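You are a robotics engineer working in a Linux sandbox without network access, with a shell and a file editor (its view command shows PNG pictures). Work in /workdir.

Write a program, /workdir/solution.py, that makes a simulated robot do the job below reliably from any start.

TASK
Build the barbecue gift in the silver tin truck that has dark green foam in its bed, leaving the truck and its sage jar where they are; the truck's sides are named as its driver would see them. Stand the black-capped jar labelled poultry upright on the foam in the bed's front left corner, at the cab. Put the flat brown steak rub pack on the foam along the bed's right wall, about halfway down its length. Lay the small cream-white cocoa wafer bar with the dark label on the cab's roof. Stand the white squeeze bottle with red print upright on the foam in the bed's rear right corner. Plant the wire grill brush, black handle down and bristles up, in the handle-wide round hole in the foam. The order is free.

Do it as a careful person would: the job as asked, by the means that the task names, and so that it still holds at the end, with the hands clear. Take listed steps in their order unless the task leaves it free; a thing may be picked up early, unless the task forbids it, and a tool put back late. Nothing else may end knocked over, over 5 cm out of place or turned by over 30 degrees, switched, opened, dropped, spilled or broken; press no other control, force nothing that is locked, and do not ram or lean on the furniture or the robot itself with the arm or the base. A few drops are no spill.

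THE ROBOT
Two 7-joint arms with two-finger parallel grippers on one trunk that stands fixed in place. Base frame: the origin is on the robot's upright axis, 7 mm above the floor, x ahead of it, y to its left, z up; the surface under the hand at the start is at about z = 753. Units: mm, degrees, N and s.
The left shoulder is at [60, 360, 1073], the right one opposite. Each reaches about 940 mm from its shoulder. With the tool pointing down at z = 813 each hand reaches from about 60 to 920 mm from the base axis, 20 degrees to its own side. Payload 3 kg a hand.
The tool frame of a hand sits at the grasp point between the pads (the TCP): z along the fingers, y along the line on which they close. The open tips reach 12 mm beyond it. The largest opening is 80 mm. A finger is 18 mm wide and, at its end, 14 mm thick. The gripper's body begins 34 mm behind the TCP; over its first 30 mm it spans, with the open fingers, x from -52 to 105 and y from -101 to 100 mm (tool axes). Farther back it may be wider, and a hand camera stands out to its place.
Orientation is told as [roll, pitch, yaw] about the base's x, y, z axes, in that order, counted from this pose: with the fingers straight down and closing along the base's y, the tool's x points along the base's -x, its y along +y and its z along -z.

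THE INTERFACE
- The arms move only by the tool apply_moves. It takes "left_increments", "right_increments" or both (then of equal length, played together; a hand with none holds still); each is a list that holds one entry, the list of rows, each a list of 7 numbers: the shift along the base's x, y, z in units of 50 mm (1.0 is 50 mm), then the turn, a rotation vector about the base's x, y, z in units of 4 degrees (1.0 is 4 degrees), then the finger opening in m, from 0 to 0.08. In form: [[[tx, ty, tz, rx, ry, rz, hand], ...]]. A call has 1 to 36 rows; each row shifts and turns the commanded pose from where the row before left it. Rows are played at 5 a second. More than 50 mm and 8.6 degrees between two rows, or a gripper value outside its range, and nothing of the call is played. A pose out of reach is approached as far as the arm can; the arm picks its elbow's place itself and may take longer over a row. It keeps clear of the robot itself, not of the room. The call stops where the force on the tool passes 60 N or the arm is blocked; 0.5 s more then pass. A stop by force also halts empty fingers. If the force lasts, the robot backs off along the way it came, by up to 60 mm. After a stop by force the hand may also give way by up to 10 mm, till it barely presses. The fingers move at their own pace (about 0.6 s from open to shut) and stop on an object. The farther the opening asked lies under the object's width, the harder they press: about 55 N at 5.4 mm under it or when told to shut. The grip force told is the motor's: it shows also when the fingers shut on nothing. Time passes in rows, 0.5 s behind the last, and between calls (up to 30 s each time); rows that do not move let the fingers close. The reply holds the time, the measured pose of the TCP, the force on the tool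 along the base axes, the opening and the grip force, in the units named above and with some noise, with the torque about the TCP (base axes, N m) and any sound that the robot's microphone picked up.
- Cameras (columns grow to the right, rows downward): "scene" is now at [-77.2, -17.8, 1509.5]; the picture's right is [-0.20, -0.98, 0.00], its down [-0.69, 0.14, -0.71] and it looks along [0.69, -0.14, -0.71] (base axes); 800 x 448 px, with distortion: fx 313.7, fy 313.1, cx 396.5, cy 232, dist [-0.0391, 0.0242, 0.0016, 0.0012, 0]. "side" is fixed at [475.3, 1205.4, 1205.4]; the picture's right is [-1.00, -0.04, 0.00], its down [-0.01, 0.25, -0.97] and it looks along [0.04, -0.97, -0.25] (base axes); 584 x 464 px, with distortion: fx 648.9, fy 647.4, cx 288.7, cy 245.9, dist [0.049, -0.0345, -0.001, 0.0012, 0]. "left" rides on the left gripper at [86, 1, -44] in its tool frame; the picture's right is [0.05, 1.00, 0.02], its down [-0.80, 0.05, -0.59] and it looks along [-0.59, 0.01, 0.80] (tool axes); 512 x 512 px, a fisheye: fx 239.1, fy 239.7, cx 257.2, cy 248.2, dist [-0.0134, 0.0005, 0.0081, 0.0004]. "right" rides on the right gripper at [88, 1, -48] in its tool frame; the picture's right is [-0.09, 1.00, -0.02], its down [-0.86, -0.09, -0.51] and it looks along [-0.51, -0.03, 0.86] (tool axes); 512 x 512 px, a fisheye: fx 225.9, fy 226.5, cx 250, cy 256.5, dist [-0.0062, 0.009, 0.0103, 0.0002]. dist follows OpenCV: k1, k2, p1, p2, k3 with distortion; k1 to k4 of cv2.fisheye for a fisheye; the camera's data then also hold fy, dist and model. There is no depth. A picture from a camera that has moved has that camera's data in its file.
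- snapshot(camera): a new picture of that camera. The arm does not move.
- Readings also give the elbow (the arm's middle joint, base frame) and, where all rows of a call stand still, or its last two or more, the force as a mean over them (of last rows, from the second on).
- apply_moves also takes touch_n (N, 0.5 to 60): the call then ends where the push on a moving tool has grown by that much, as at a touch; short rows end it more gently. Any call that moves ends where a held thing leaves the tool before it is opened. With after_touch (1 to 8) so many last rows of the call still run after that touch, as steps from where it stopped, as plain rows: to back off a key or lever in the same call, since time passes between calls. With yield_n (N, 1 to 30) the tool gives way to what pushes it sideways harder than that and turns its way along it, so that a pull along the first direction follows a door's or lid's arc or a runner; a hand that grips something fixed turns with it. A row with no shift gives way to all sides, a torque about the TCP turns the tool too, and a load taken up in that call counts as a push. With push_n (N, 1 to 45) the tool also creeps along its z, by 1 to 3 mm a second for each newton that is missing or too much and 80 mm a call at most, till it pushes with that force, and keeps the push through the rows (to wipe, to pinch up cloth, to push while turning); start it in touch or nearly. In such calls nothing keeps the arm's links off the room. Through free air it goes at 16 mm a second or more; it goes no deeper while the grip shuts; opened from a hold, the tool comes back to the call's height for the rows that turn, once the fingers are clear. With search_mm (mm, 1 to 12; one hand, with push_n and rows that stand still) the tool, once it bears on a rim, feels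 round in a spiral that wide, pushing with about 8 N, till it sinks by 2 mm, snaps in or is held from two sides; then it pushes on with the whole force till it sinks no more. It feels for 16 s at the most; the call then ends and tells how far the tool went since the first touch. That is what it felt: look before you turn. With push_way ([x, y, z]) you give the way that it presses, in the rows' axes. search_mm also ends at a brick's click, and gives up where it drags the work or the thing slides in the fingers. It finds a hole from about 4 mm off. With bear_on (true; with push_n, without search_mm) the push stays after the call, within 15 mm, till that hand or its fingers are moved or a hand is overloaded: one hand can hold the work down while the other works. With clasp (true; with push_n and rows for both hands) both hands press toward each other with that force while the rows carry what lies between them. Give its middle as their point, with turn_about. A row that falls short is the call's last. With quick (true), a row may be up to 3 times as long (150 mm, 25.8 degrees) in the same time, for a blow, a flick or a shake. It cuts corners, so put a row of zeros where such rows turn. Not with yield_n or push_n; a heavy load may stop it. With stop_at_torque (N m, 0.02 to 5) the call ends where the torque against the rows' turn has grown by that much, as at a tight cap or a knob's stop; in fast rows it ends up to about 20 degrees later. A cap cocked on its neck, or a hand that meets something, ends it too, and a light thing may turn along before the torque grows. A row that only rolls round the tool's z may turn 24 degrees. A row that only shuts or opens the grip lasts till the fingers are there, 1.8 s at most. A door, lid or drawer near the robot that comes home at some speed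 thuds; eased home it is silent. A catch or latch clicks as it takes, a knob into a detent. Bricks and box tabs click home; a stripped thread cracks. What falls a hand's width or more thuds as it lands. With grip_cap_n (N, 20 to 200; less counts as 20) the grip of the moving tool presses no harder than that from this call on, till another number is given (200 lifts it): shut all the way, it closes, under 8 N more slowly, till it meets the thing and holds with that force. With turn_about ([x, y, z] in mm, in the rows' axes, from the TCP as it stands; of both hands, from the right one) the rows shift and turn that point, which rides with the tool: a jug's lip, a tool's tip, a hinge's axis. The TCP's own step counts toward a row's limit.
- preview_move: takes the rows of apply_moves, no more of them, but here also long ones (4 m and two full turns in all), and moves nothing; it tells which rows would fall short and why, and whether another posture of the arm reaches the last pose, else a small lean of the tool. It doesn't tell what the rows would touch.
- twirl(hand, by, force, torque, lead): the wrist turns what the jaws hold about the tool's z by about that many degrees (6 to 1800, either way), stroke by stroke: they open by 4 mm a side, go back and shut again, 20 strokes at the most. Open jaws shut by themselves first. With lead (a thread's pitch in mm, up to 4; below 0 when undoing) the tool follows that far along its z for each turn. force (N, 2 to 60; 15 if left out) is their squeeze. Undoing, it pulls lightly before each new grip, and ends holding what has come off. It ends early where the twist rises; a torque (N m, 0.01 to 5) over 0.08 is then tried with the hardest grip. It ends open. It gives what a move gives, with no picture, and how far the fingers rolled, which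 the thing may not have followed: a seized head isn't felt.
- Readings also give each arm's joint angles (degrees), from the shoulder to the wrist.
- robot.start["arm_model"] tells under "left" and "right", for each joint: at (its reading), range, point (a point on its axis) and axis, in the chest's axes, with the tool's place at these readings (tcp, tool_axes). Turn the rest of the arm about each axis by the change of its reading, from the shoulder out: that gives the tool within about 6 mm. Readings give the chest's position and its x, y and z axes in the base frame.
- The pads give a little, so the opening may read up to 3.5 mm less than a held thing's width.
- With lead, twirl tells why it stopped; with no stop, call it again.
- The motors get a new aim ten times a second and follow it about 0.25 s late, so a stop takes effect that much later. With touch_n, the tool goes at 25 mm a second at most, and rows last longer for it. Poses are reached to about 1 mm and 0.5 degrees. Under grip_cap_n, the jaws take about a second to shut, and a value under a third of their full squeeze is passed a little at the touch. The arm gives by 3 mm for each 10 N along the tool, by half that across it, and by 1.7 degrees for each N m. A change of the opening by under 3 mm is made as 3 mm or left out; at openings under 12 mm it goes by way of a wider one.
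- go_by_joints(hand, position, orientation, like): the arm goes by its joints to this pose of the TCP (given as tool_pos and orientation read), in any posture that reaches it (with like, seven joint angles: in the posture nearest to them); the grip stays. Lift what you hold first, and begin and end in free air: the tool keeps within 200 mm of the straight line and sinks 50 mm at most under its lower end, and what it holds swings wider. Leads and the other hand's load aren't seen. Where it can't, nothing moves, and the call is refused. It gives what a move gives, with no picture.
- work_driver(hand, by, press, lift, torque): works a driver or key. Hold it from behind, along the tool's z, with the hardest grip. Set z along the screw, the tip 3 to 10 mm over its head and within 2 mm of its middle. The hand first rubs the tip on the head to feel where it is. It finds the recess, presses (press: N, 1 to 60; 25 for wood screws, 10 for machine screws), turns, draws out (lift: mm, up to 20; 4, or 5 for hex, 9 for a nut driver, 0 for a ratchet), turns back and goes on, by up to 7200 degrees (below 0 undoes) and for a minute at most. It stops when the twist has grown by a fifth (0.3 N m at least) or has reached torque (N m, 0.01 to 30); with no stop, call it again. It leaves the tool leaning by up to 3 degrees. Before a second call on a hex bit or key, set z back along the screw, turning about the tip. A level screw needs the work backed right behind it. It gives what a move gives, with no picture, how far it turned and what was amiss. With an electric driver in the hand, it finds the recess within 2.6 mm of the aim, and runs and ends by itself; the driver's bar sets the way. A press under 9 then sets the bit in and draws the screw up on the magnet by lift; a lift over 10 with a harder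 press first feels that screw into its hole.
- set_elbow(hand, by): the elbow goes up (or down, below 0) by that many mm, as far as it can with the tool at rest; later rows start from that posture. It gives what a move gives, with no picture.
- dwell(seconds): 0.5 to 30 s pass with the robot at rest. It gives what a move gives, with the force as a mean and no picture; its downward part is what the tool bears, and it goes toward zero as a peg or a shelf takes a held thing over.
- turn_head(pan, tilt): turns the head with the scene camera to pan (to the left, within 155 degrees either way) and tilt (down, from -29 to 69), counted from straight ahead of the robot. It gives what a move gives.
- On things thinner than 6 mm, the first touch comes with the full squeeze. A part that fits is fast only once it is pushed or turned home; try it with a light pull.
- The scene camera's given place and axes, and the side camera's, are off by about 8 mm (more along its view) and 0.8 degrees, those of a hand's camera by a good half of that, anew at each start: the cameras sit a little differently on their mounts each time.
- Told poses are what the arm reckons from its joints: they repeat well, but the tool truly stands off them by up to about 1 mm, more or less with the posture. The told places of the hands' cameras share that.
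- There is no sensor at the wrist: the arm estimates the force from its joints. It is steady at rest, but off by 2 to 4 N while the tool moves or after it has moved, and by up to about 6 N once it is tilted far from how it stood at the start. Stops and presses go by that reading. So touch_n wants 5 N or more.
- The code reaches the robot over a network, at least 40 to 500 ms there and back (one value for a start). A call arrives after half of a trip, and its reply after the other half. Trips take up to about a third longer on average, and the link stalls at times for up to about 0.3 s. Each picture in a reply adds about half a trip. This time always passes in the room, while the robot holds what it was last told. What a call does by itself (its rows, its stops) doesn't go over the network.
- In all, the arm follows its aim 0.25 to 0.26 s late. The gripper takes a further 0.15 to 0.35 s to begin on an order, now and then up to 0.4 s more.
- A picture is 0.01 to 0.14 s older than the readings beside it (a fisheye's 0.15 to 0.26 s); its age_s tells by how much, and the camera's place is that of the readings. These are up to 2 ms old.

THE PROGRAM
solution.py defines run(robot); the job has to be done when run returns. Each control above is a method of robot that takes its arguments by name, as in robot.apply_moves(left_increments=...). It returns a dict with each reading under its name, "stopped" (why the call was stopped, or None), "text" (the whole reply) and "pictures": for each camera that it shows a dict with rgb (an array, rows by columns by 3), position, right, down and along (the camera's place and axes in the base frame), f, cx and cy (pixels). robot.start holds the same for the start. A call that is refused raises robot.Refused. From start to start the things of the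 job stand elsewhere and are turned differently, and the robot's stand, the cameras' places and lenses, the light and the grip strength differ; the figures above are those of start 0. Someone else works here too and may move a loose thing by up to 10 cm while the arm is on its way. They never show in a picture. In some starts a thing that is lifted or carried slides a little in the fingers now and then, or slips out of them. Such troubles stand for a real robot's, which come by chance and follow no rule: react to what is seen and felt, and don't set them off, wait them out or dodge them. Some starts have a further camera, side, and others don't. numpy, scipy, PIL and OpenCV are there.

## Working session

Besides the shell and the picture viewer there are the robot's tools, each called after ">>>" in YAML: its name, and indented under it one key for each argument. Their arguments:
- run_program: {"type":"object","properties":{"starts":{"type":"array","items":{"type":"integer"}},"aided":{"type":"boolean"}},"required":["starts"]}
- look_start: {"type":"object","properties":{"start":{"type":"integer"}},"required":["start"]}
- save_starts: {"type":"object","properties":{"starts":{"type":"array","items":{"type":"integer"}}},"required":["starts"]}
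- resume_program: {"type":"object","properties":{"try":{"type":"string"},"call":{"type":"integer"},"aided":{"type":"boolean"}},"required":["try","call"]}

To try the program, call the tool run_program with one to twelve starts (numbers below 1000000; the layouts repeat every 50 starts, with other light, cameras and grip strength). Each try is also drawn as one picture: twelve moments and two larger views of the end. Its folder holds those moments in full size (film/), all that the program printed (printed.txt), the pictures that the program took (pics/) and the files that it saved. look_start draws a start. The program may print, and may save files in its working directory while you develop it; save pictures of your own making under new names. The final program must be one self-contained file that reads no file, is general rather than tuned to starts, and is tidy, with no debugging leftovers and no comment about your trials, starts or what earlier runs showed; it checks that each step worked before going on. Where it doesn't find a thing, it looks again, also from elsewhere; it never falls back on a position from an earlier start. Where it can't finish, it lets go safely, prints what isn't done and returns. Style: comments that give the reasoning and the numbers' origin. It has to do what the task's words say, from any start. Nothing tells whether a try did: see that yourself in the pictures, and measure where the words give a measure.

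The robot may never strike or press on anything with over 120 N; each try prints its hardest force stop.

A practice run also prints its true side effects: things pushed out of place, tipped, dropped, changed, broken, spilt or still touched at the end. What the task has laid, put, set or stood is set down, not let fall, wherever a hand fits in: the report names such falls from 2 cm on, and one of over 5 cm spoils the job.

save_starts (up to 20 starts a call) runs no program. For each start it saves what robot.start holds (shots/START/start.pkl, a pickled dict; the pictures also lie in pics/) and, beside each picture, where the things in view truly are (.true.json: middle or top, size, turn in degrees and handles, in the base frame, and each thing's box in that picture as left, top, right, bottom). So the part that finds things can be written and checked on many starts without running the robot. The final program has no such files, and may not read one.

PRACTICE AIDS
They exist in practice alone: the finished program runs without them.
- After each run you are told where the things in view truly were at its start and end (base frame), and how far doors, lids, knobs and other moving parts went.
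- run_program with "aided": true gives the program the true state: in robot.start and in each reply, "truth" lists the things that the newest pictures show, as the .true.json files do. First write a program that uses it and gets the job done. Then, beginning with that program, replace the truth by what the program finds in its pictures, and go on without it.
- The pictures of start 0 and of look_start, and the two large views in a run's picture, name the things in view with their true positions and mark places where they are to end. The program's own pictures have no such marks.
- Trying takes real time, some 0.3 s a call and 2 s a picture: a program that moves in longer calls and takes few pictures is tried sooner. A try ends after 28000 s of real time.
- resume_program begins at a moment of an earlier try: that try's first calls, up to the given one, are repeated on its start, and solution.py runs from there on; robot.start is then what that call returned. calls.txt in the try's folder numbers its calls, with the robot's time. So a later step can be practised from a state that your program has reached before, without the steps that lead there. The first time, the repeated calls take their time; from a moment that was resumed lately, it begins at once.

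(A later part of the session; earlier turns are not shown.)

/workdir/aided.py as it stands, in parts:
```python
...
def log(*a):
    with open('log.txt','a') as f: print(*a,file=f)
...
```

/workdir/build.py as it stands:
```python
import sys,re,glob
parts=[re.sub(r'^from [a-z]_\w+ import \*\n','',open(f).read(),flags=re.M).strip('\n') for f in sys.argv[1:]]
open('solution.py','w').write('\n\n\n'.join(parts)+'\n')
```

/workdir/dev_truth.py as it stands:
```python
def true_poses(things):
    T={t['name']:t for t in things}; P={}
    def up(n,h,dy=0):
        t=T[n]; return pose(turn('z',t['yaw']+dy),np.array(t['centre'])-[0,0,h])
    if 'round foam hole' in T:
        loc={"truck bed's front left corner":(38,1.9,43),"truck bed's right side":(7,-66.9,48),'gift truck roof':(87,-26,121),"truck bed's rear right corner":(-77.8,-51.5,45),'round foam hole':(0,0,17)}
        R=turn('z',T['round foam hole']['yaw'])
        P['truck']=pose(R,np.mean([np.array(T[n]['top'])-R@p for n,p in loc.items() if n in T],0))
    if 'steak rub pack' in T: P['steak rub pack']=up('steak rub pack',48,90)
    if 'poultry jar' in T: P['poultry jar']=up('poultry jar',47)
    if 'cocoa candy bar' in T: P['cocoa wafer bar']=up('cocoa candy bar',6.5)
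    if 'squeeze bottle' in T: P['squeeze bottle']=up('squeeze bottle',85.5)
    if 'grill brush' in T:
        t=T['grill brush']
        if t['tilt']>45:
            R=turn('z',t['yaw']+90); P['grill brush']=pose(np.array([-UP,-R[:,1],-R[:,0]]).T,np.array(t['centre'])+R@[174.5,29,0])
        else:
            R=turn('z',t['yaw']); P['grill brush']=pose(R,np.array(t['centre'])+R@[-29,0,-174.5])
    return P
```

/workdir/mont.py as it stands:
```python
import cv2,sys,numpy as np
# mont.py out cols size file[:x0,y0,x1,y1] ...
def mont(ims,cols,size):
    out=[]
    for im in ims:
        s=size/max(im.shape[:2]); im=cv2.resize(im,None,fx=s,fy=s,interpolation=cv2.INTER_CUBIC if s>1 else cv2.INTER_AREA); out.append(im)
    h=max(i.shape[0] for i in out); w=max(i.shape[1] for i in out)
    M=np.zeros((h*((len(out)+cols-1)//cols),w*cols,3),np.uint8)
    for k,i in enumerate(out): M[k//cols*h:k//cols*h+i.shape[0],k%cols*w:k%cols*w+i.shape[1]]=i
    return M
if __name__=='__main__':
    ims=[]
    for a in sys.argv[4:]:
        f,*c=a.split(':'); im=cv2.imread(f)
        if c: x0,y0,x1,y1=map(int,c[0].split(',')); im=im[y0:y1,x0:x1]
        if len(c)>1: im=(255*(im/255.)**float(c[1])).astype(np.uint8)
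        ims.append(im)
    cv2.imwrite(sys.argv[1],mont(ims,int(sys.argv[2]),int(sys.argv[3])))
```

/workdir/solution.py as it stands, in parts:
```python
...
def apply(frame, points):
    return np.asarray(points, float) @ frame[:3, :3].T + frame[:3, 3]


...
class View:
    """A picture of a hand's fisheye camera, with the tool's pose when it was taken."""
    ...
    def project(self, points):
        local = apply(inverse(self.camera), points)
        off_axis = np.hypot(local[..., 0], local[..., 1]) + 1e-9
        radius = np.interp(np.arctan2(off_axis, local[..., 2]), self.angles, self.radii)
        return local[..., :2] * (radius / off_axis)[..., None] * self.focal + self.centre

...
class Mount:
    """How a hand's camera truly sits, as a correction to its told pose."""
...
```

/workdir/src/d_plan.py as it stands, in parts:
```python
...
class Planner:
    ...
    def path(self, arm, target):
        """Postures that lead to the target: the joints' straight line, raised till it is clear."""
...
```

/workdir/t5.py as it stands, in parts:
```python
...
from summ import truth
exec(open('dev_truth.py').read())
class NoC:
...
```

>>> run_program:
  starts: [0,2,3,4,5,6]
  aided: true

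```text
start 0: the program crashed; ended at 12 s after 10 calls; force stops 0; side effects: none; picture: runs/006_start0/film.png
truly, at the start (base frame, mm): poultry jar middle [681.0, 149.0, 800.0], turned -71.0 degrees; truck bed's front left corner top [848.0, 88.0, 796.0], turned 61.0 degrees; steak rub pack middle [596.0, -102.0, 801.0], turned -66.0 degrees; truck bed's right side top [894.0, 28.0, 801.0], turned 61.0 degrees; cocoa candy bar middle [405.0, 205.0, 759.0], turned -144.0 degrees; gift truck roof top [896.0, 118.0, 874.0], turned 61.0 degrees; squeeze bottle middle [691.0, -151.0, 838.0], turned 126.0 degrees; truck bed's rear right corner top [840.0, -39.0, 798.0], turned 61.0 degrees; grill brush middle [441.0, 19.0, 766.0], turned -84.0 degrees; round foam hole top [832.0, 54.0, 770.0], turned 61.0 degrees; nozzle tip cap middle [691.0, -151.0, 962.0], turned 126.0 degrees; cap tether middle [672.0, -145.0, 938.0]; nozzle cap middle [691.0, -151.0, 939.0], turned 126.0 degrees; jar cap middle [681.0, 149.0, 841.0], turned -71.0 degrees; jar cap middle [686.0, -349.0, 841.0], turned -93.0 degrees; garlic jar middle [686.0, -349.0, 800.0], turned -93.0 degrees
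truly, at the end (base frame, mm): poultry jar middle [681.0, 149.0, 800.0], turned -71.0 degrees; truck bed's front left corner top [848.0, 88.0, 796.0], turned 61.0 degrees; steak rub pack middle [596.0, -102.0, 801.0], turned -66.0 degrees; truck bed's right side top [894.0, 28.0, 801.0], turned 61.0 degrees; cocoa candy bar middle [405.0, 205.0, 759.0], turned -144.0 degrees; gift truck roof top [896.0, 118.0, 874.0], turned 61.0 degrees; squeeze bottle middle [691.0, -151.0, 838.0], turned 126.0 degrees; truck bed's rear right corner top [840.0, -39.0, 798.0], turned 61.0 degrees; grill brush middle [441.0, 19.0, 766.0], turned -84.0 degrees; round foam hole top [832.0, 54.0, 770.0], turned 61.0 degrees; jar cap middle [681.0, 149.0, 841.0], turned -71.0 degrees; stick-on gift bow middle [636.0, 454.0, 763.0], turned -95.0 degrees; wooden heart middle [516.0, -566.0, 756.0], turned -60.0 degrees; nougat multipack middle [796.0, 288.0, 761.0], turned -8.0 degrees; paper shred tuft middle [809.0, 76.0, 823.0]; jar cap middle [790.0, -18.0, 889.0], turned -121.0 degrees
truly, parts that move: glue gun switch slides from 0 (shut) to 9 (open) mm: 0 at the start, 0 to 0 on the way, 0 at the end
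Traceback (most recent call last):
  File "solution.py", line 678, in run
    try: Job(robot).run()
         ~~~~~~~~~~~~~~^^
  File "solution.py", line 630, in run
    s.go(s.right,pose(leaning(-90,0),(300,-650,1180)))
    ~~~~^^^^^^^^^^^^^^^^^^^^^^^^^^^^^^^^^^^^^^^^^^^^^^
  File "solution.py", line 615, in go
    if st: raise Setback(st)
           ^^^^^^^^^^^^^^^^^
<run_path>.Setback: stopped (right hand): the arm was blocked; the commanded pose is now the measured one

start 2: the program ran to its end; ended at 212 s after 168 calls; force stops 0; side effects: steak rub pack was let fall 3 cm into its place; picture: runs/006_start2/film.png
truly, at the start (base frame, mm): poultry jar middle [519.0, 117.0, 802.0], turned -99.0 degrees; truck bed's front left corner top [781.0, 61.0, 798.0], turned 65.0 degrees; steak rub pack middle [424.0, -191.0, 803.0], turned -99.0 degrees; truck bed's right side top [830.0, 4.0, 803.0], turned 65.0 degrees; cocoa candy bar middle [573.0, 54.0, 762.0], turned 168.0 degrees; gift truck roof top [827.0, 94.0, 876.0], turned 65.0 degrees; squeeze bottle middle [597.0, -108.0, 841.0], turned 75.0 degrees; truck bed's rear right corner top [781.0, -66.0, 800.0], turned 65.0 degrees; grill brush middle [378.0, -52.0, 768.0], turned -94.0 degrees; round foam hole top [767.0, 26.0, 772.0], turned 65.0 degrees; nozzle tip cap middle [597.0, -108.0, 965.0], turned 75.0 degrees; cap tether middle [590.0, -89.0, 940.0]; nozzle cap middle [597.0, -108.0, 941.0], turned 75.0 degrees; jar cap middle [519.0, 117.0, 844.0], turned -99.0 degrees; jar cap middle [730.0, -49.0, 892.0], turned -117.0 degrees; nougat multipack middle [716.0, 257.0, 764.0], turned -4.0 degrees
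truly, at the end (base frame, mm): poultry jar middle [781.0, 60.0, 845.0], turned -145.0 degrees; truck bed's front left corner top [780.0, 59.0, 798.0], turned 65.0 degrees; steak rub pack middle [423.0, -191.0, 803.0], turned -99.0 degrees; truck bed's right side top [830.0, 2.0, 803.0], turned 65.0 degrees; cocoa candy bar middle [828.0, 94.0, 883.0], turned -25.0 degrees; gift truck roof top [826.0, 92.0, 876.0], turned 65.0 degrees; squeeze bottle middle [783.0, -69.0, 886.0], turned 80.0 degrees; truck bed's rear right corner top [780.0, -68.0, 800.0], turned 65.0 degrees; grill brush middle [411.0, -54.0, 768.0], turned -87.0 degrees; round foam hole top [766.0, 24.0, 772.0], turned 65.0 degrees; jar cap middle [729.0, -51.0, 892.0], turned -117.0 degrees; paper shred scrap middle [629.0, -7.0, 756.0], its own corners [[635.0, 20.0, 756.0], [620.0, -34.0, 756.0], [622.0, -34.0, 756.0], [637.0, 19.0, 756.0]], 100% lying open; paper shred tuft middle [709.0, -39.0, 823.0]; cap tether middle [776.0, -54.0, 986.0]; sage jar middle [729.0, -51.0, 850.0], turned -117.0 degrees; nozzle tip cap middle [785.0, -74.0, 1009.0], turned 80.0 degrees
truly, parts that move: gift truck front left wheel turns from 0 (shut) to 360 (open) degrees: -0 at the start, -5.6 to -0 on the way, -5.6 at the end; gift truck rear left wheel turns from 0 (shut) to 360 (open) degrees: -0 at the start, -5.5 to -0 on the way, -5.5 at the end
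SETBACK steak rub pack lift
SETBACK grill brush stopped (left hand): the held thing left the tool; the commanded pose is now the measured one
CHANGE grill brush [ 32.  -4. -45.] 91 setback grill brush 207.3

start 3: the program ran to its end; ended at 254 s after 182 calls; force stops 0; side effects: cocoa candy bar was let fall 4 cm into its place; picture: runs/006_start3/film.png
truly, at the start (base frame, mm): poultry jar middle [536.0, 222.0, 805.0], turned 1.0 degrees; truck bed's front left corner top [781.0, 158.0, 801.0], turned 67.0 degrees; steak rub pack middle [392.0, -125.0, 806.0], turned -4.0 degrees; truck bed's right side top [833.0, 102.0, 806.0], turned 67.0 degrees; cocoa candy bar middle [332.0, 453.0, 765.0], turned -26.0 degrees; gift truck roof top [826.0, 192.0, 879.0], turned 67.0 degrees; squeeze bottle middle [550.0, -129.0, 844.0], turned -11.0 degrees; truck bed's rear right corner top [785.0, 30.0, 803.0], turned 67.0 degrees; grill brush middle [387.0, 5.0, 771.0], turned -75.0 degrees; round foam hole top [768.0, 122.0, 775.0], turned 67.0 degrees; nozzle tip cap middle [550.0, -129.0, 968.0], turned -11.0 degrees; nozzle cap middle [550.0, -129.0, 944.0], turned -11.0 degrees; cap tether middle [569.0, -120.0, 943.0]; jar cap middle [536.0, 222.0, 847.0], turned 1.0 degrees; jar cap middle [733.0, 46.0, 895.0], turned -115.0 degrees; paper shred tuft middle [553.0, -272.0, 768.0]
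truly, at the end (base frame, mm): poultry jar middle [780.0, 160.0, 848.0], turned 22.0 degrees; truck bed's front left corner top [780.0, 159.0, 801.0], turned 66.0 degrees; steak rub pack middle [823.0, 86.0, 854.0], turned -114.0 degrees; truck bed's right side top [830.0, 103.0, 806.0], turned 66.0 degrees; cocoa candy bar middle [330.0, 453.0, 765.0], turned -28.0 degrees; gift truck roof top [826.0, 192.0, 879.0], turned 66.0 degrees; squeeze bottle middle [783.0, 30.0, 889.0], turned 21.0 degrees; truck bed's rear right corner top [782.0, 32.0, 803.0], turned 66.0 degrees; grill brush middle [791.0, 142.0, 949.0], turned 37.0 degrees; round foam hole top [766.0, 124.0, 775.0], turned 66.0 degrees; jar cap middle [780.0, 160.0, 890.0], turned 22.0 degrees; paper shred tuft middle [742.0, 144.0, 829.0]; jar cap middle [731.0, 48.0, 895.0], turned -116.0 degrees; cap tether middle [796.0, 44.0, 988.0]; sage jar middle [731.0, 48.0, 853.0], turned -116.0 degrees; nozzle cap middle [785.0, 26.0, 989.0], turned 21.0 degrees
truly, parts that move: glue gun switch slides from 0 (shut) to 9 (open) mm: 0 at the start, 0 to 0 on the way, 0 at the end; gift truck front left wheel turns from 0 (shut) to 360 (open) degrees: -0 at the start, -0 to -0 on the way, -0 at the end; gift truck rear left wheel turns from 0 (shut) to 360 (open) degrees: -0 at the start, -0 to 5.7 on the way, 5.7 at the end; gift truck rear right wheel turns from 0 (shut) to 360 (open) degrees: -0 at the start, -0 to 5.6 on the way, 5.6 at the end
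SETBACK cocoa wafer bar it found no way there; nothing moved
CHANGE cocoa candy bar [  0.   0. -45.] 0 setback cocoa wafer bar 93.4

start 4: the program ran to its end; ended at 217 s after 151 calls; force stops 0; side effects: grill brush is still touched; picture: runs/006_start4/film.png
truly, at the start (base frame, mm): poultry jar middle [512.0, 307.0, 808.0], turned -109.0 degrees; truck bed's front left corner top [762.0, 68.0, 804.0], turned 67.0 degrees; steak rub pack middle [442.0, -285.0, 809.0], turned -146.0 degrees; truck bed's right side top [813.0, 12.0, 809.0], turned 67.0 degrees; cocoa candy bar middle [346.0, 211.0, 767.0], turned -39.0 degrees; gift truck roof top [807.0, 102.0, 882.0], turned 67.0 degrees; squeeze bottle middle [514.0, -204.0, 846.0], turned 158.0 degrees; truck bed's rear right corner top [766.0, -60.0, 806.0], turned 67.0 degrees; grill brush middle [363.0, -92.0, 773.0], turned -76.0 degrees; round foam hole top [749.0, 32.0, 778.0], turned 67.0 degrees; nozzle tip cap middle [514.0, -204.0, 970.0], turned 158.0 degrees; nozzle cap middle [514.0, -204.0, 946.0], turned 158.0 degrees; cap tether middle [495.0, -209.0, 945.0]; jar cap middle [714.0, -44.0, 897.0], turned -115.0 degrees; jar cap middle [512.0, 307.0, 849.0], turned -109.0 degrees; jar cap middle [661.0, -377.0, 849.0], turned -162.0 degrees
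truly, at the end (base frame, mm): poultry jar middle [763.0, 69.0, 851.0], turned -113.0 degrees; truck bed's front left corner top [763.0, 70.0, 804.0], turned 67.0 degrees; steak rub pack middle [442.0, -285.0, 809.0], turned -146.0 degrees; truck bed's right side top [814.0, 14.0, 809.0], turned 67.0 degrees; cocoa candy bar middle [806.0, 104.0, 888.0], turned 157.0 degrees; gift truck roof top [808.0, 104.0, 882.0], turned 67.0 degrees; squeeze bottle middle [768.0, -62.0, 891.0], turned -158.0 degrees; truck bed's rear right corner top [767.0, -58.0, 806.0], turned 67.0 degrees; grill brush middle [770.0, 50.0, 983.0], turned 37.0 degrees; round foam hole top [750.0, 34.0, 778.0], turned 67.0 degrees; jar cap middle [763.0, 69.0, 892.0], turned -113.0 degrees; jar cap middle [715.0, -42.0, 897.0], turned -115.0 degrees; nozzle cap middle [770.0, -65.0, 991.0], turned -158.0 degrees; nozzle tip cap middle [771.0, -66.0, 1015.0], turned -158.0 degrees; cap tether middle [759.0, -82.0, 990.0]; paper shred tuft middle [725.0, 55.0, 831.0]
truly, parts that move: gift truck front left wheel turns from 0 (shut) to 360 (open) degrees: 0 at the start, -0.3 to 5.7 on the way, 5.7 at the end; gift truck rear left wheel turns from 0 (shut) to 360 (open) degrees: 0 at the start, 0 to 6 on the way, 5.7 at the end
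no plan steak rub pack
brush not in

start 5: the program ran to its end; ended at 253 s after 177 calls; force stops 0; side effects: none; picture: runs/006_start5/film.png
truly, at the start (base frame, mm): poultry jar middle [558.0, 222.0, 805.0], turned -44.0 degrees; truck bed's front left corner top [806.0, 106.0, 801.0], turned 67.0 degrees; steak rub pack middle [335.0, -406.0, 806.0], turned -1.0 degrees; truck bed's right side top [857.0, 51.0, 806.0], turned 67.0 degrees; cocoa candy bar middle [547.0, 365.0, 764.0], turned 145.0 degrees; gift truck roof top [850.0, 141.0, 879.0], turned 67.0 degrees; squeeze bottle middle [575.0, -211.0, 843.0], turned -126.0 degrees; truck bed's rear right corner top [810.0, -21.0, 803.0], turned 67.0 degrees; grill brush middle [401.0, -13.0, 770.0], turned -102.0 degrees; round foam hole top [793.0, 71.0, 775.0], turned 67.0 degrees; nozzle tip cap middle [575.0, -211.0, 967.0], turned -126.0 degrees; cap tether middle [575.0, -231.0, 942.0]; nozzle cap middle [575.0, -211.0, 943.0], turned -126.0 degrees; jar cap middle [558.0, 222.0, 846.0], turned -44.0 degrees; jar cap middle [687.0, -344.0, 846.0], turned -105.0 degrees; paper shred tuft middle [582.0, -326.0, 768.0]
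truly, at the end (base frame, mm): poultry jar middle [806.0, 107.0, 853.0], turned -85.0 degrees; truck bed's front left corner top [814.0, 124.0, 801.0], turned 67.0 degrees; steak rub pack middle [861.0, 51.0, 854.0], turned 67.0 degrees; truck bed's right side top [866.0, 69.0, 806.0], turned 67.0 degrees; cocoa candy bar middle [859.0, 158.0, 885.0], turned -23.0 degrees; gift truck roof top [859.0, 160.0, 879.0], turned 67.0 degrees; squeeze bottle middle [820.0, -4.0, 888.0], turned -83.0 degrees; truck bed's rear right corner top [819.0, -3.0, 803.0], turned 67.0 degrees; grill brush middle [405.0, -12.0, 770.0], turned -102.0 degrees; round foam hole top [801.0, 88.0, 775.0], turned 67.0 degrees; paper shred scrap middle [656.0, 32.0, 758.0], its own corners [[661.0, 59.0, 758.0], [649.0, 5.0, 758.0], [651.0, 5.0, 758.0], [664.0, 58.0, 758.0]], 100% lying open; paper shred tuft middle [747.0, 22.0, 824.0]; gift truck rear left wheel middle [734.0, 43.0, 784.0], turned to 28.0 degrees (shut 0.0, open 360.0); paper shred tuft middle [719.0, 104.0, 767.0]; jar cap middle [767.0, 11.0, 894.0], turned -115.0 degrees; sage jar middle [767.0, 11.0, 853.0], turned -115.0 degrees
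truly, parts that move: gift truck front left wheel turns from 0 (shut) to 360 (open) degrees: -0 at the start, -5.6 to -0 on the way, -5.6 at the end; gift truck rear left wheel turns from 0 (shut) to 360 (open) degrees: -0 at the start, -5.6 to 28 on the way, 28 at the end; gift truck front right wheel turns from 0 (shut) to 360 (open) degrees: -0 at the start, -5.6 to -0 on the way, -5.6 at the end; gift truck rear right wheel turns from 0 (shut) to 360 (open) degrees: -5.6 at the start, -5.6 to -5.6 on the way, -5.6 at the end
CHANGE steak rub pack [ 9. 20.  0.] 0 above poultry jar 168.0
CHANGE cocoa candy bar [ 8. 20.  0.] 0 above poultry jar 168.0
CHANGE gift truck roof [10. 21.  0.] None above poultry jar 168.0
CHANGE round foam hole [ 9. 21.  0.] None above poultry jar 168.0
CHANGE sage jar [ 8. 20.  0.] 0 above poultry jar 168.0
CHANGE floral foam block [ 9. 21.  0.] 0 above poultry jar 168.0
MOVED truck [ 9. 18.  0.] while going to squeeze bottle 192.3
MOVED cocoa wafer bar [ 8. 17. -0.] while going to squeeze bottle 192.3
MOVED steak rub pack [ 9. 18.  0.] while going to squeeze bottle 192.3
CHANGE gift truck rear left wheel [ 8. 19.  0.] None pre grill brush 237.6
SETBACK grill brush lift

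start 6: the program crashed; ended at 14 s after 9 calls; force stops 0; side effects: none; picture: runs/006_start6/film.png
truly, at the start (base frame, mm): poultry jar middle [594.0, 186.0, 804.0], turned -145.0 degrees; truck bed's front left corner top [839.0, 142.0, 800.0], turned 66.0 degrees; steak rub pack middle [622.0, -127.0, 805.0], turned 105.0 degrees; truck bed's right side top [889.0, 85.0, 805.0], turned 66.0 degrees; cocoa candy bar middle [449.0, 134.0, 764.0], turned -52.0 degrees; gift truck roof top [884.0, 175.0, 878.0], turned 66.0 degrees; squeeze bottle middle [658.0, -7.0, 843.0], turned -138.0 degrees; truck bed's rear right corner top [840.0, 14.0, 802.0], turned 66.0 degrees; grill brush middle [424.0, 2.0, 770.0], turned -109.0 degrees; round foam hole top [825.0, 106.0, 774.0], turned 66.0 degrees; nozzle tip cap middle [658.0, -7.0, 967.0], turned -138.0 degrees; cap tether middle [653.0, -27.0, 942.0]; nozzle cap middle [658.0, -7.0, 943.0], turned -138.0 degrees; jar cap middle [594.0, 186.0, 846.0], turned -145.0 degrees; jar cap middle [724.0, -296.0, 846.0], turned -99.0 degrees; jar cap middle [789.0, 31.0, 894.0], turned -116.0 degrees
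truly, at the end (base frame, mm): poultry jar middle [594.0, 186.0, 804.0], turned -145.0 degrees; truck bed's front left corner top [839.0, 142.0, 800.0], turned 66.0 degrees; steak rub pack middle [622.0, -127.0, 805.0], turned 105.0 degrees; truck bed's right side top [889.0, 85.0, 805.0], turned 66.0 degrees; cocoa candy bar middle [449.0, 134.0, 764.0], turned -52.0 degrees; gift truck roof top [884.0, 175.0, 878.0], turned 66.0 degrees; squeeze bottle middle [658.0, -7.0, 843.0], turned -138.0 degrees; truck bed's rear right corner top [840.0, 14.0, 802.0], turned 66.0 degrees; grill brush middle [424.0, 2.0, 770.0], turned -109.0 degrees; round foam hole top [825.0, 106.0, 774.0], turned 66.0 degrees; jar cap middle [594.0, 186.0, 846.0], turned -145.0 degrees; nozzle tip cap middle [658.0, -7.0, 967.0], turned -138.0 degrees; nozzle cap middle [658.0, -7.0, 943.0], turned -138.0 degrees; wooden heart middle [537.0, -515.0, 760.0], turned -44.0 degrees; mint candy bar middle [511.0, -380.0, 763.0], turned -89.0 degrees; nougat multipack middle [772.0, 337.0, 766.0], turned -3.0 degrees
Traceback (most recent call last):
  File "solution.py", line 678, in run
    try: Job(robot).run()
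         ~~~~~~~~~~~~~~^^
  File "solution.py", line 630, in run
    s.go(s.right,pose(leaning(-90,0),(300,-650,1180)))
    ~~~~^^^^^^^^^^^^^^^^^^^^^^^^^^^^^^^^^^^^^^^^^^^^^^
  File "solution.py", line 615, in go
    if st: raise Setback(st)
           ^^^^^^^^^^^^^^^^^
<run_path>.Setback: stopped (right hand): the arm was blocked (forearm on something outside); the commanded pose is now the measured one
```

```bash
cd /workdir; f(){ sed 's/  */ /g; s/\. / /g; s/stopped in row//; s/(left hand)://' | cut -c1-170; }; tail -3 runs/006_start0/log.txt | f; tail -3 runs/006_start6/log.txt | f; echo; grep -A22 'PLAN poultry' runs/006_start5/log.txt | tail -16| f; echo; grep -B3 SETBACK runs/006_start[235]/log.txt -h| f; for s in 3 4; do echo; grep -A30 'PLAN grill' runs/006_start$s/log.txt | grep -E 'inhand|slide' | sed 's/: the force on.*inhand//' | f; done
python3 mont.py v/a.png 2 780 $(ls runs/006_start6/film/* | tail -3 | head -1) shots/6/pics/000_side.png;  ls runs/006_start6/film/ | tr '\n' ' '
```

```text
 at [ 0.2 0.4 -0.3]
 swing 11.2 [ 25 -58 -40 151 -47 75 -117.] 0.4 None 
 swing 12.3 [ -6 -42 -33 134 -22 83 -119.] 25.0 stopped (right hand): the arm was blocked; the commanded pose is now the measured one 
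 swing 10.6 [ 59 -77 -48 168 -74 71 -114.] 3.3 None 
 at [ 0.5 -0.2 0.6]
 swing 14.1 [ 25 -58 -40 151 -47 75 -117.] 6.5 stopped (right hand): the arm was blocked (forearm on something outside); the commanded pose is now the measured one 

 slide 153.6 [-0.2 -0.7 0.5] [ 27 21 -8 125 -18 47 -40.] [-1.7 -0.9 0.5] None 
 shut inhand [-13.5 0.4 39.1] tilt 0 open 43.4 F 30.6
 slide 157.5 [0.6 0 0 ] [ 27 16 -7 124 -18 53 -42.] [-0.4 -1 -0.5] None inhand [-14.3 -0.4 39.5] tilt 0 open 43.4 F 30.0 
 swing 160.6 [ 27 5 -7 119 -16 70 -46.] 0.7 None inhand [-13.3 -0.3 39.1] tilt 0 open 43.4 F 30.3
 swing 162.2 [ 27 22 -7 95 -16 71 -60.] 2.0 None inhand [-13.6 -0.4 39.5] tilt 0 open 43.4 F 29.9
 swing 163.8 [ 27 38 -6 71 -16 76 -74.] 1.2 None inhand [-14.4 -0.1 39.2] tilt 0 open 43.4 F 29.6
 swing 165.6 [ 26 55 -6 43 -15 82 -88.] 2.6 None inhand [-13.6 -0.2 39.6] tilt 0 open 43.4 F 29.4
 swing 166.8 [ 26 56 -6 53 -16 73 -85.] 2.9 None inhand [-13.2 0.1 37.9] tilt 0 open 43.2 F 29.6
 at [ 0.1 -0 0.1]
 slide 170.3 [ 0.2 0.1 -0.3] [ 25 58 -3 55 -19 68 -82.] [-0.7 -0.2 -1.5] None inhand [-13.7 -0.3 38.3] tilt 1 open 43.2 F 29.8 
 slide 171.3 [-0.3 0.3 0.5] [ 25 58 -3 54 -19 68 -83.] [-0.7 0.8 -0.9] None inhand [-13.5 0.6 38.2] tilt 0 open 43.2 F 30.0 
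 slide 175.0 [ 0.3 -0.4 9.2] [ 25 59 -3 54 -19 68 -83.] [-0.6 0.6 0.5]  6  the force on the tool changed by as much as was asked; the commanded pose now lies on the row's
 force [-0.6 0.6 0.5]
 open inhand [-13 -0.3 38 ] tilt 0 open 58.2 F 0.1
 slide 178.7 [-0.5 -0 -1 ] [ 26 56 -2 53 -19 73 -82.] [ 0 -0.8 -1 ] None 
RESULT poultry jar [ 0.5 -0.1 5 ]

 slide 102.6 [-0.7 -0.3 -0.1] [ 51 35 6 110 -52 28 -88.] [ 0.1 -2.3 -1.6] None 
 shut inhand [-11.1 -0.3 25.6] tilt 0 open 40.0 F 19.7
 slide 107.0 [-0.2 0.1 -0.4] [ 50 30 9 111 -49 31 -92.] [ 0.6 -2.9 -2 ]  5  the held thing left the tool; the commanded pose is now the measured one inhand [-31.6 0.2 65.
SETBACK steak rub pack lift t: 107.0
--
 shut inhand [ 24.3 -26.7 -4.8] tilt 91 open 25.0 F 33.1
 slide 200.8 [-0.3 -0.1 -0.3] [ 87 26 -34 140 4 8 49.] [ 0.2 -2.2 -0.5] None inhand [ 24.2 -26.9 -4.2] tilt 91 open 25.0 F 33.0 
 swing 203.7 [121 -13 -70 136 -38 43 74.] 18.7 stopped  the held thing left the tool; the commanded pose is now the measured one inhand [ 43.4 2.8 186.7] tilt 91 open 0.0
SETBACK grill brush stopped  the held thing left the tool; the commanded pose is now the measured one t: 203.7
--
 slide 79.8 [ 0.8 0.1 -0.9] [ -82 26 37 155 -137 1 -118.] [-0.7 0 0.3] None 
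 shut inhand [-3.2 0.5 8.9] tilt 0 open 27.6 F 17.8
 slide 83.8 [-0.9 0.1 -0.4] [ -73 13 30 157 -132 -11 -117.] [ 0.1 -0.2 -0.3] None inhand [-3.3 0.5 8.5] tilt 1 open 27.6 F 17.8 
SETBACK cocoa wafer bar it found no way there; nothing moved t: 84.9
--
 slide 239.7 [-0.1 0.9 0.3] [ 38 28 -1 134 -69 7 93.] [ 0.3 -0.2 -0.6] None 
 shut inhand [ 24.9 -26.7 -3.4] tilt 91 open 25.3 F 29.9
 slide 243.2 [-0.1 -0.7 0 ] [ 31 21 7 138 -56 12 80.] [-0.3 1.2 -1.6]  5  the held thing left the tool; the commanded pose is now the measured one inhand [ 34.6 -26.7 40.
SETBACK grill brush lift t: 243.2

 slide 223.2 [-0.4 0.2 -0.6] [ 86 30 -35 146 5 3 66.] [ 0.4 0.3 -0.5] None 
 shut inhand [ 25.2 -26.1 -4.7] tilt 91 open 25.5 F 26.1
 slide 226.7 [-0.2 0.4 -0.2] [ 94 23 -45 148 2 9 66.] [ 0.9 1.2 -1.5] None inhand [ 25.1 -26.3 -5.3] tilt 90 open 25.5 F 25.5 
 swing 230.8 [ 147 54 -103 141 49 54 26.] 0.1 None inhand [ 25.1 -26 -4.8] tilt 90 open 25.5 F 25.6
 swing 233.9 [ 98 -3 -65 132 -3 40 92.] 2.8 None inhand [ 24.2 -26.3 -4.9] tilt 73 open 25.5 F 26.2
 swing 236.0 [ 56 12 -34 121 58 37 74.] 1.9 None inhand [ 24.7 -27.1 -5.5] tilt 40 open 25.5 F 26.0
 swing 238.2 [ 29 28 -18 105 117 47 49.] 1.4 None inhand [ 24.6 -26.6 -5.3] tilt 1 open 25.5 F 25.6
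 slide 241.2 [ 0.1 0.1 -0.4] [ 29 33 -18 104 121 50 45.] [ 3 -2.7 1.8] None inhand [ 25 -26.8 -5.1] tilt 1 open 25.5 F 25.8 
 slide 242.0 [-0.1 0.3 0 ] [ 28 33 -18 104 122 50 44.] [ 3.6 -2.9 1.4] None inhand [ 24.4 -27.5 -5.2] tilt 0 open 25.5 F 26.0 
 slide 249.2 [0.9 0 5.6] [ 27 37 -17 103 124 51 42.] [ 3.8 -3.7 1 ]  27 (left hand) [ 25.1 -26.9 -5 ] tilt 1 open 25.2 F 26.1 
 open inhand [ 23.9 -30.3 -5.7] tilt 1 open 40.3 F 0.2
 slide 252.4 [ 0 -0.1 -0.4] [ 25 29 -18 113 121 55 40.] [ 3 -4.4 0.5] None 

 slide 194.6 [-0.8 -0.2 -1 ] [ 81 31 -25 133 -16 14 89.] [ 0.4 -0.1 -0.1] None 
 shut inhand [ 23.2 -26 -5.4] tilt 91 open 25.4 F 27.1
 slide 198.2 [0.3 0.3 0.4] [ 82 24 -27 135 -17 19 88.] [ 0.2 1 -1.2] None inhand [ 24.6 -26.2 -5.6] tilt 90 open 25.4 F 27.1 
 swing 201.5 [ 88 -2 -32 132 -24 47 86.] 4.4 None inhand [ 24 -26 -5.1] tilt 91 open 25.4 F 26.6
 swing 203.2 [ 80 6 -36 123 2 45 88.] 4.1 None inhand [ 24.2 -26.3 -5.7] tilt 76 open 25.4 F 26.9
 swing 205.1 [ 66 12 -31 118 35 40 84.] 0.6 None inhand [ 24.3 -26.7 -5.5] tilt 54 open 25.4 F 27.2
 swing 206.9 [ 50 20 -22 111 77 35 69.] 1.5 None inhand [ 24.4 -27.5 -5.8] tilt 28 open 25.4 F 26.9
 swing 209.1 [ 36 29 -16 102 124 40 48.] 2.5 None inhand [ 25.1 -27.9 -5.8] tilt 1 open 25.4 F 27.0
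 slide 212.5 [-0.1 0.2 0.2] [ 33 34 -13 101 128 42 42.] [0.6 2.8 0.4] None inhand [ 25.1 -28.2 -6.3] tilt 1 open 25.4 F 27.0 
 slide 213.4 [-0 -0.1 -0.3] [ 33 34 -13 101 128 41 42.] [0.3 2.2 0.8] None inhand [ 25.5 -27.8 -6 ] tilt 1 open 25.4 F 27.1 
 slide 217.0 [-0.1 -0.6 34.9] [ 33 34 -13 101 128 42 41.] [-0.5 2.3 2.2]  7 (left hand) [ 25.2 -28.2 -6.4] tilt 1 open 25.4 F 27.2 
00_0s.png 01_0s.png 02_7s.png 03_7s.png 04_7s.png 05_7s.png 06_14s.png 07_14s.png 08_14s.png 09_14s.png 10_14s.png 11_14s.png 
```

View /workdir/v/a.png

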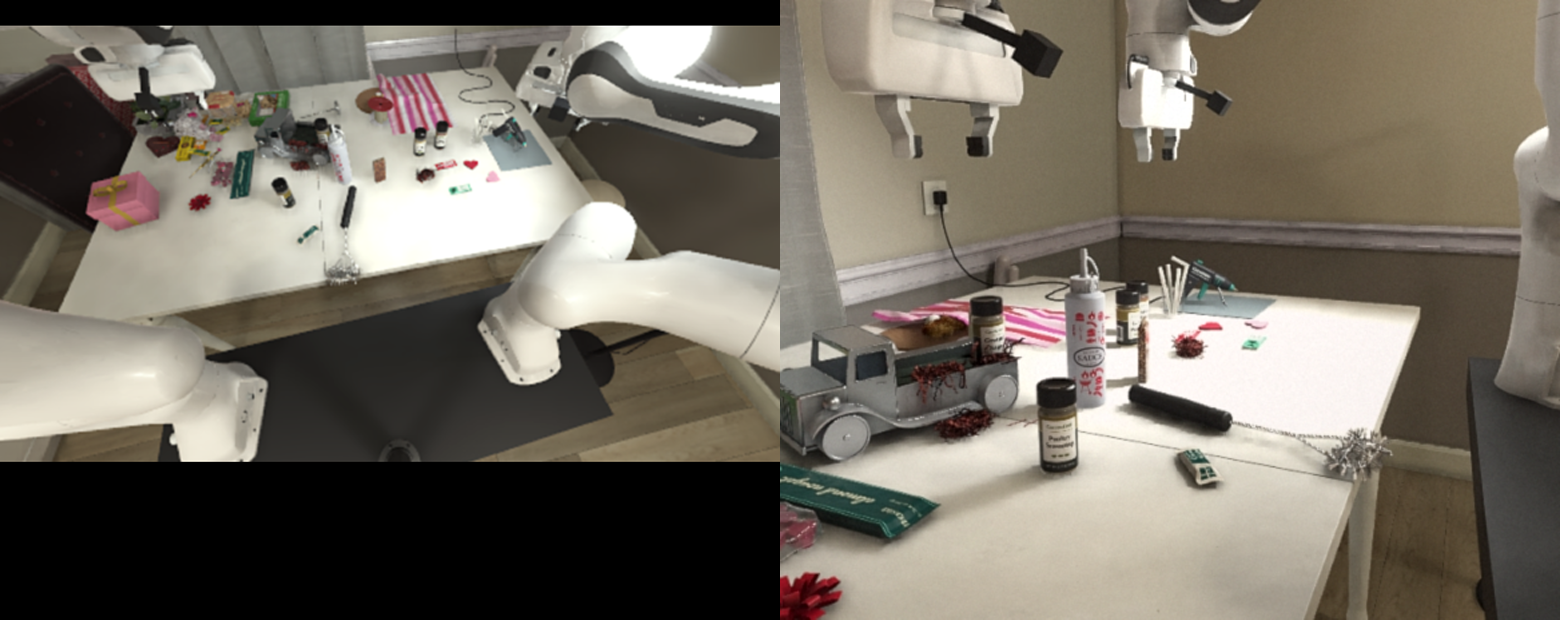

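```bash
cd /workdir
cat > data.py <<'E'
import sys,pickle,glob,time; sys.path.insert(0,'src')
from d_plan import *
try: from e_sight import *
except ImportError: pass
from mont import mont
exec(open('dev_truth.py').read())
np.set_printoptions(linewidth=200,suppress=True)
def load(run):
    S=pickle.load(open(f'runs/{run}/shots.pkl','rb')); M={'left':Mount(),'right':Mount()}; V=[]
    for s in S:
        v=View(s['pic'],s['tool'],s['open'],M[s['cam']]); v.tag=s['tag']; v.cam=s['cam']; v.truth=s.get('truth'); v.hold=s.get('hold'); v.extra=s; V.append(v)
    return V,M
def ortho(v,F,xr,yr,s=3,gam=1,grid=20):
    xs=np.arange(xr[0],xr[1],1/s); ys=np.arange(yr[1],yr[0],-1/s); X,Y=np.meshgrid(xs,ys)
    uv=v.project(apply(F,np.stack([X,Y,0*X],-1))).astype(np.float32)
    im=cv2.remap(v.rgb,uv[...,0],uv[...,1],cv2.INTER_CUBIC)[:,:,::-1]; im=(255*(im/255.)**gam).astype(np.uint8).copy()
    if grid:
        for x in range(int(np.ceil(xr[0]/grid))*grid,xr[1],grid):
            cv2.putText(im,str(x),(int((x-xr[0])*s)-8,12),0,0.35,(0,200,0),1)
            for y in range(int(np.ceil(yr[0]/grid))*grid,yr[1],grid):
                cv2.circle(im,(int((x-xr[0])*s),int((yr[1]-y)*s)),1,(0,200,0),-1)
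                cv2.putText(im,str(y),(0,int((yr[1]-y)*s)+4),0,0.35,(0,200,0),1)
    return im
RUNS=['005_start1','006_start2','006_start3','006_start4','006_start5']
E
cat > t6.py <<'E'
from data import *
ims=[]
for r in RUNS[:4]:
    V,M=load(r); v=V[5]
    f=cv2.GaussianBlur(v.rgb.astype(np.float32),(0,0),1.0); Y=f.mean(2)
    m=(Y>np.percentile(Y[100:380,100:400],45))&(f.max(2)<250); m[380:]=0
    w=np.median(f[m],0); n=f/w; print(r,w,np.std((v.rgb-f)[m]))
    a=np.log((n[...,0]+.05)/(n[...,1]+.05)); b=np.log((n[...,1]+.05)/(n[...,2]+.05))
    ims.append([v.rgb[:,:,::-1],cv2.applyColorMap(np.clip(128+(a+b)*800,0,255).astype(np.uint8),cv2.COLORMAP_JET)])
    g=np.log(n.mean(2)+.08); e=np.hypot(cv2.Sobel(g,5,1,0),cv2.Sobel(g,5,0,1))/8
    ims[-1].append(cv2.cvtColor(np.clip(e*6000,0,255).astype(np.uint8),8))
cv2.imwrite('v/a.png',mont([i[k] for k in range(3) for i in ims],4,400))
E
python3 t6.py
```

```text
005_start1 [212.27512 212.57974 207.73727] 4.991025
006_start2 [167.48569 165.18848 166.70013] 5.6049023
006_start3 [214.1725  212.10359 202.86836] 2.819255
006_start4 [172.36269 179.19128 169.04617] 4.2603855
```

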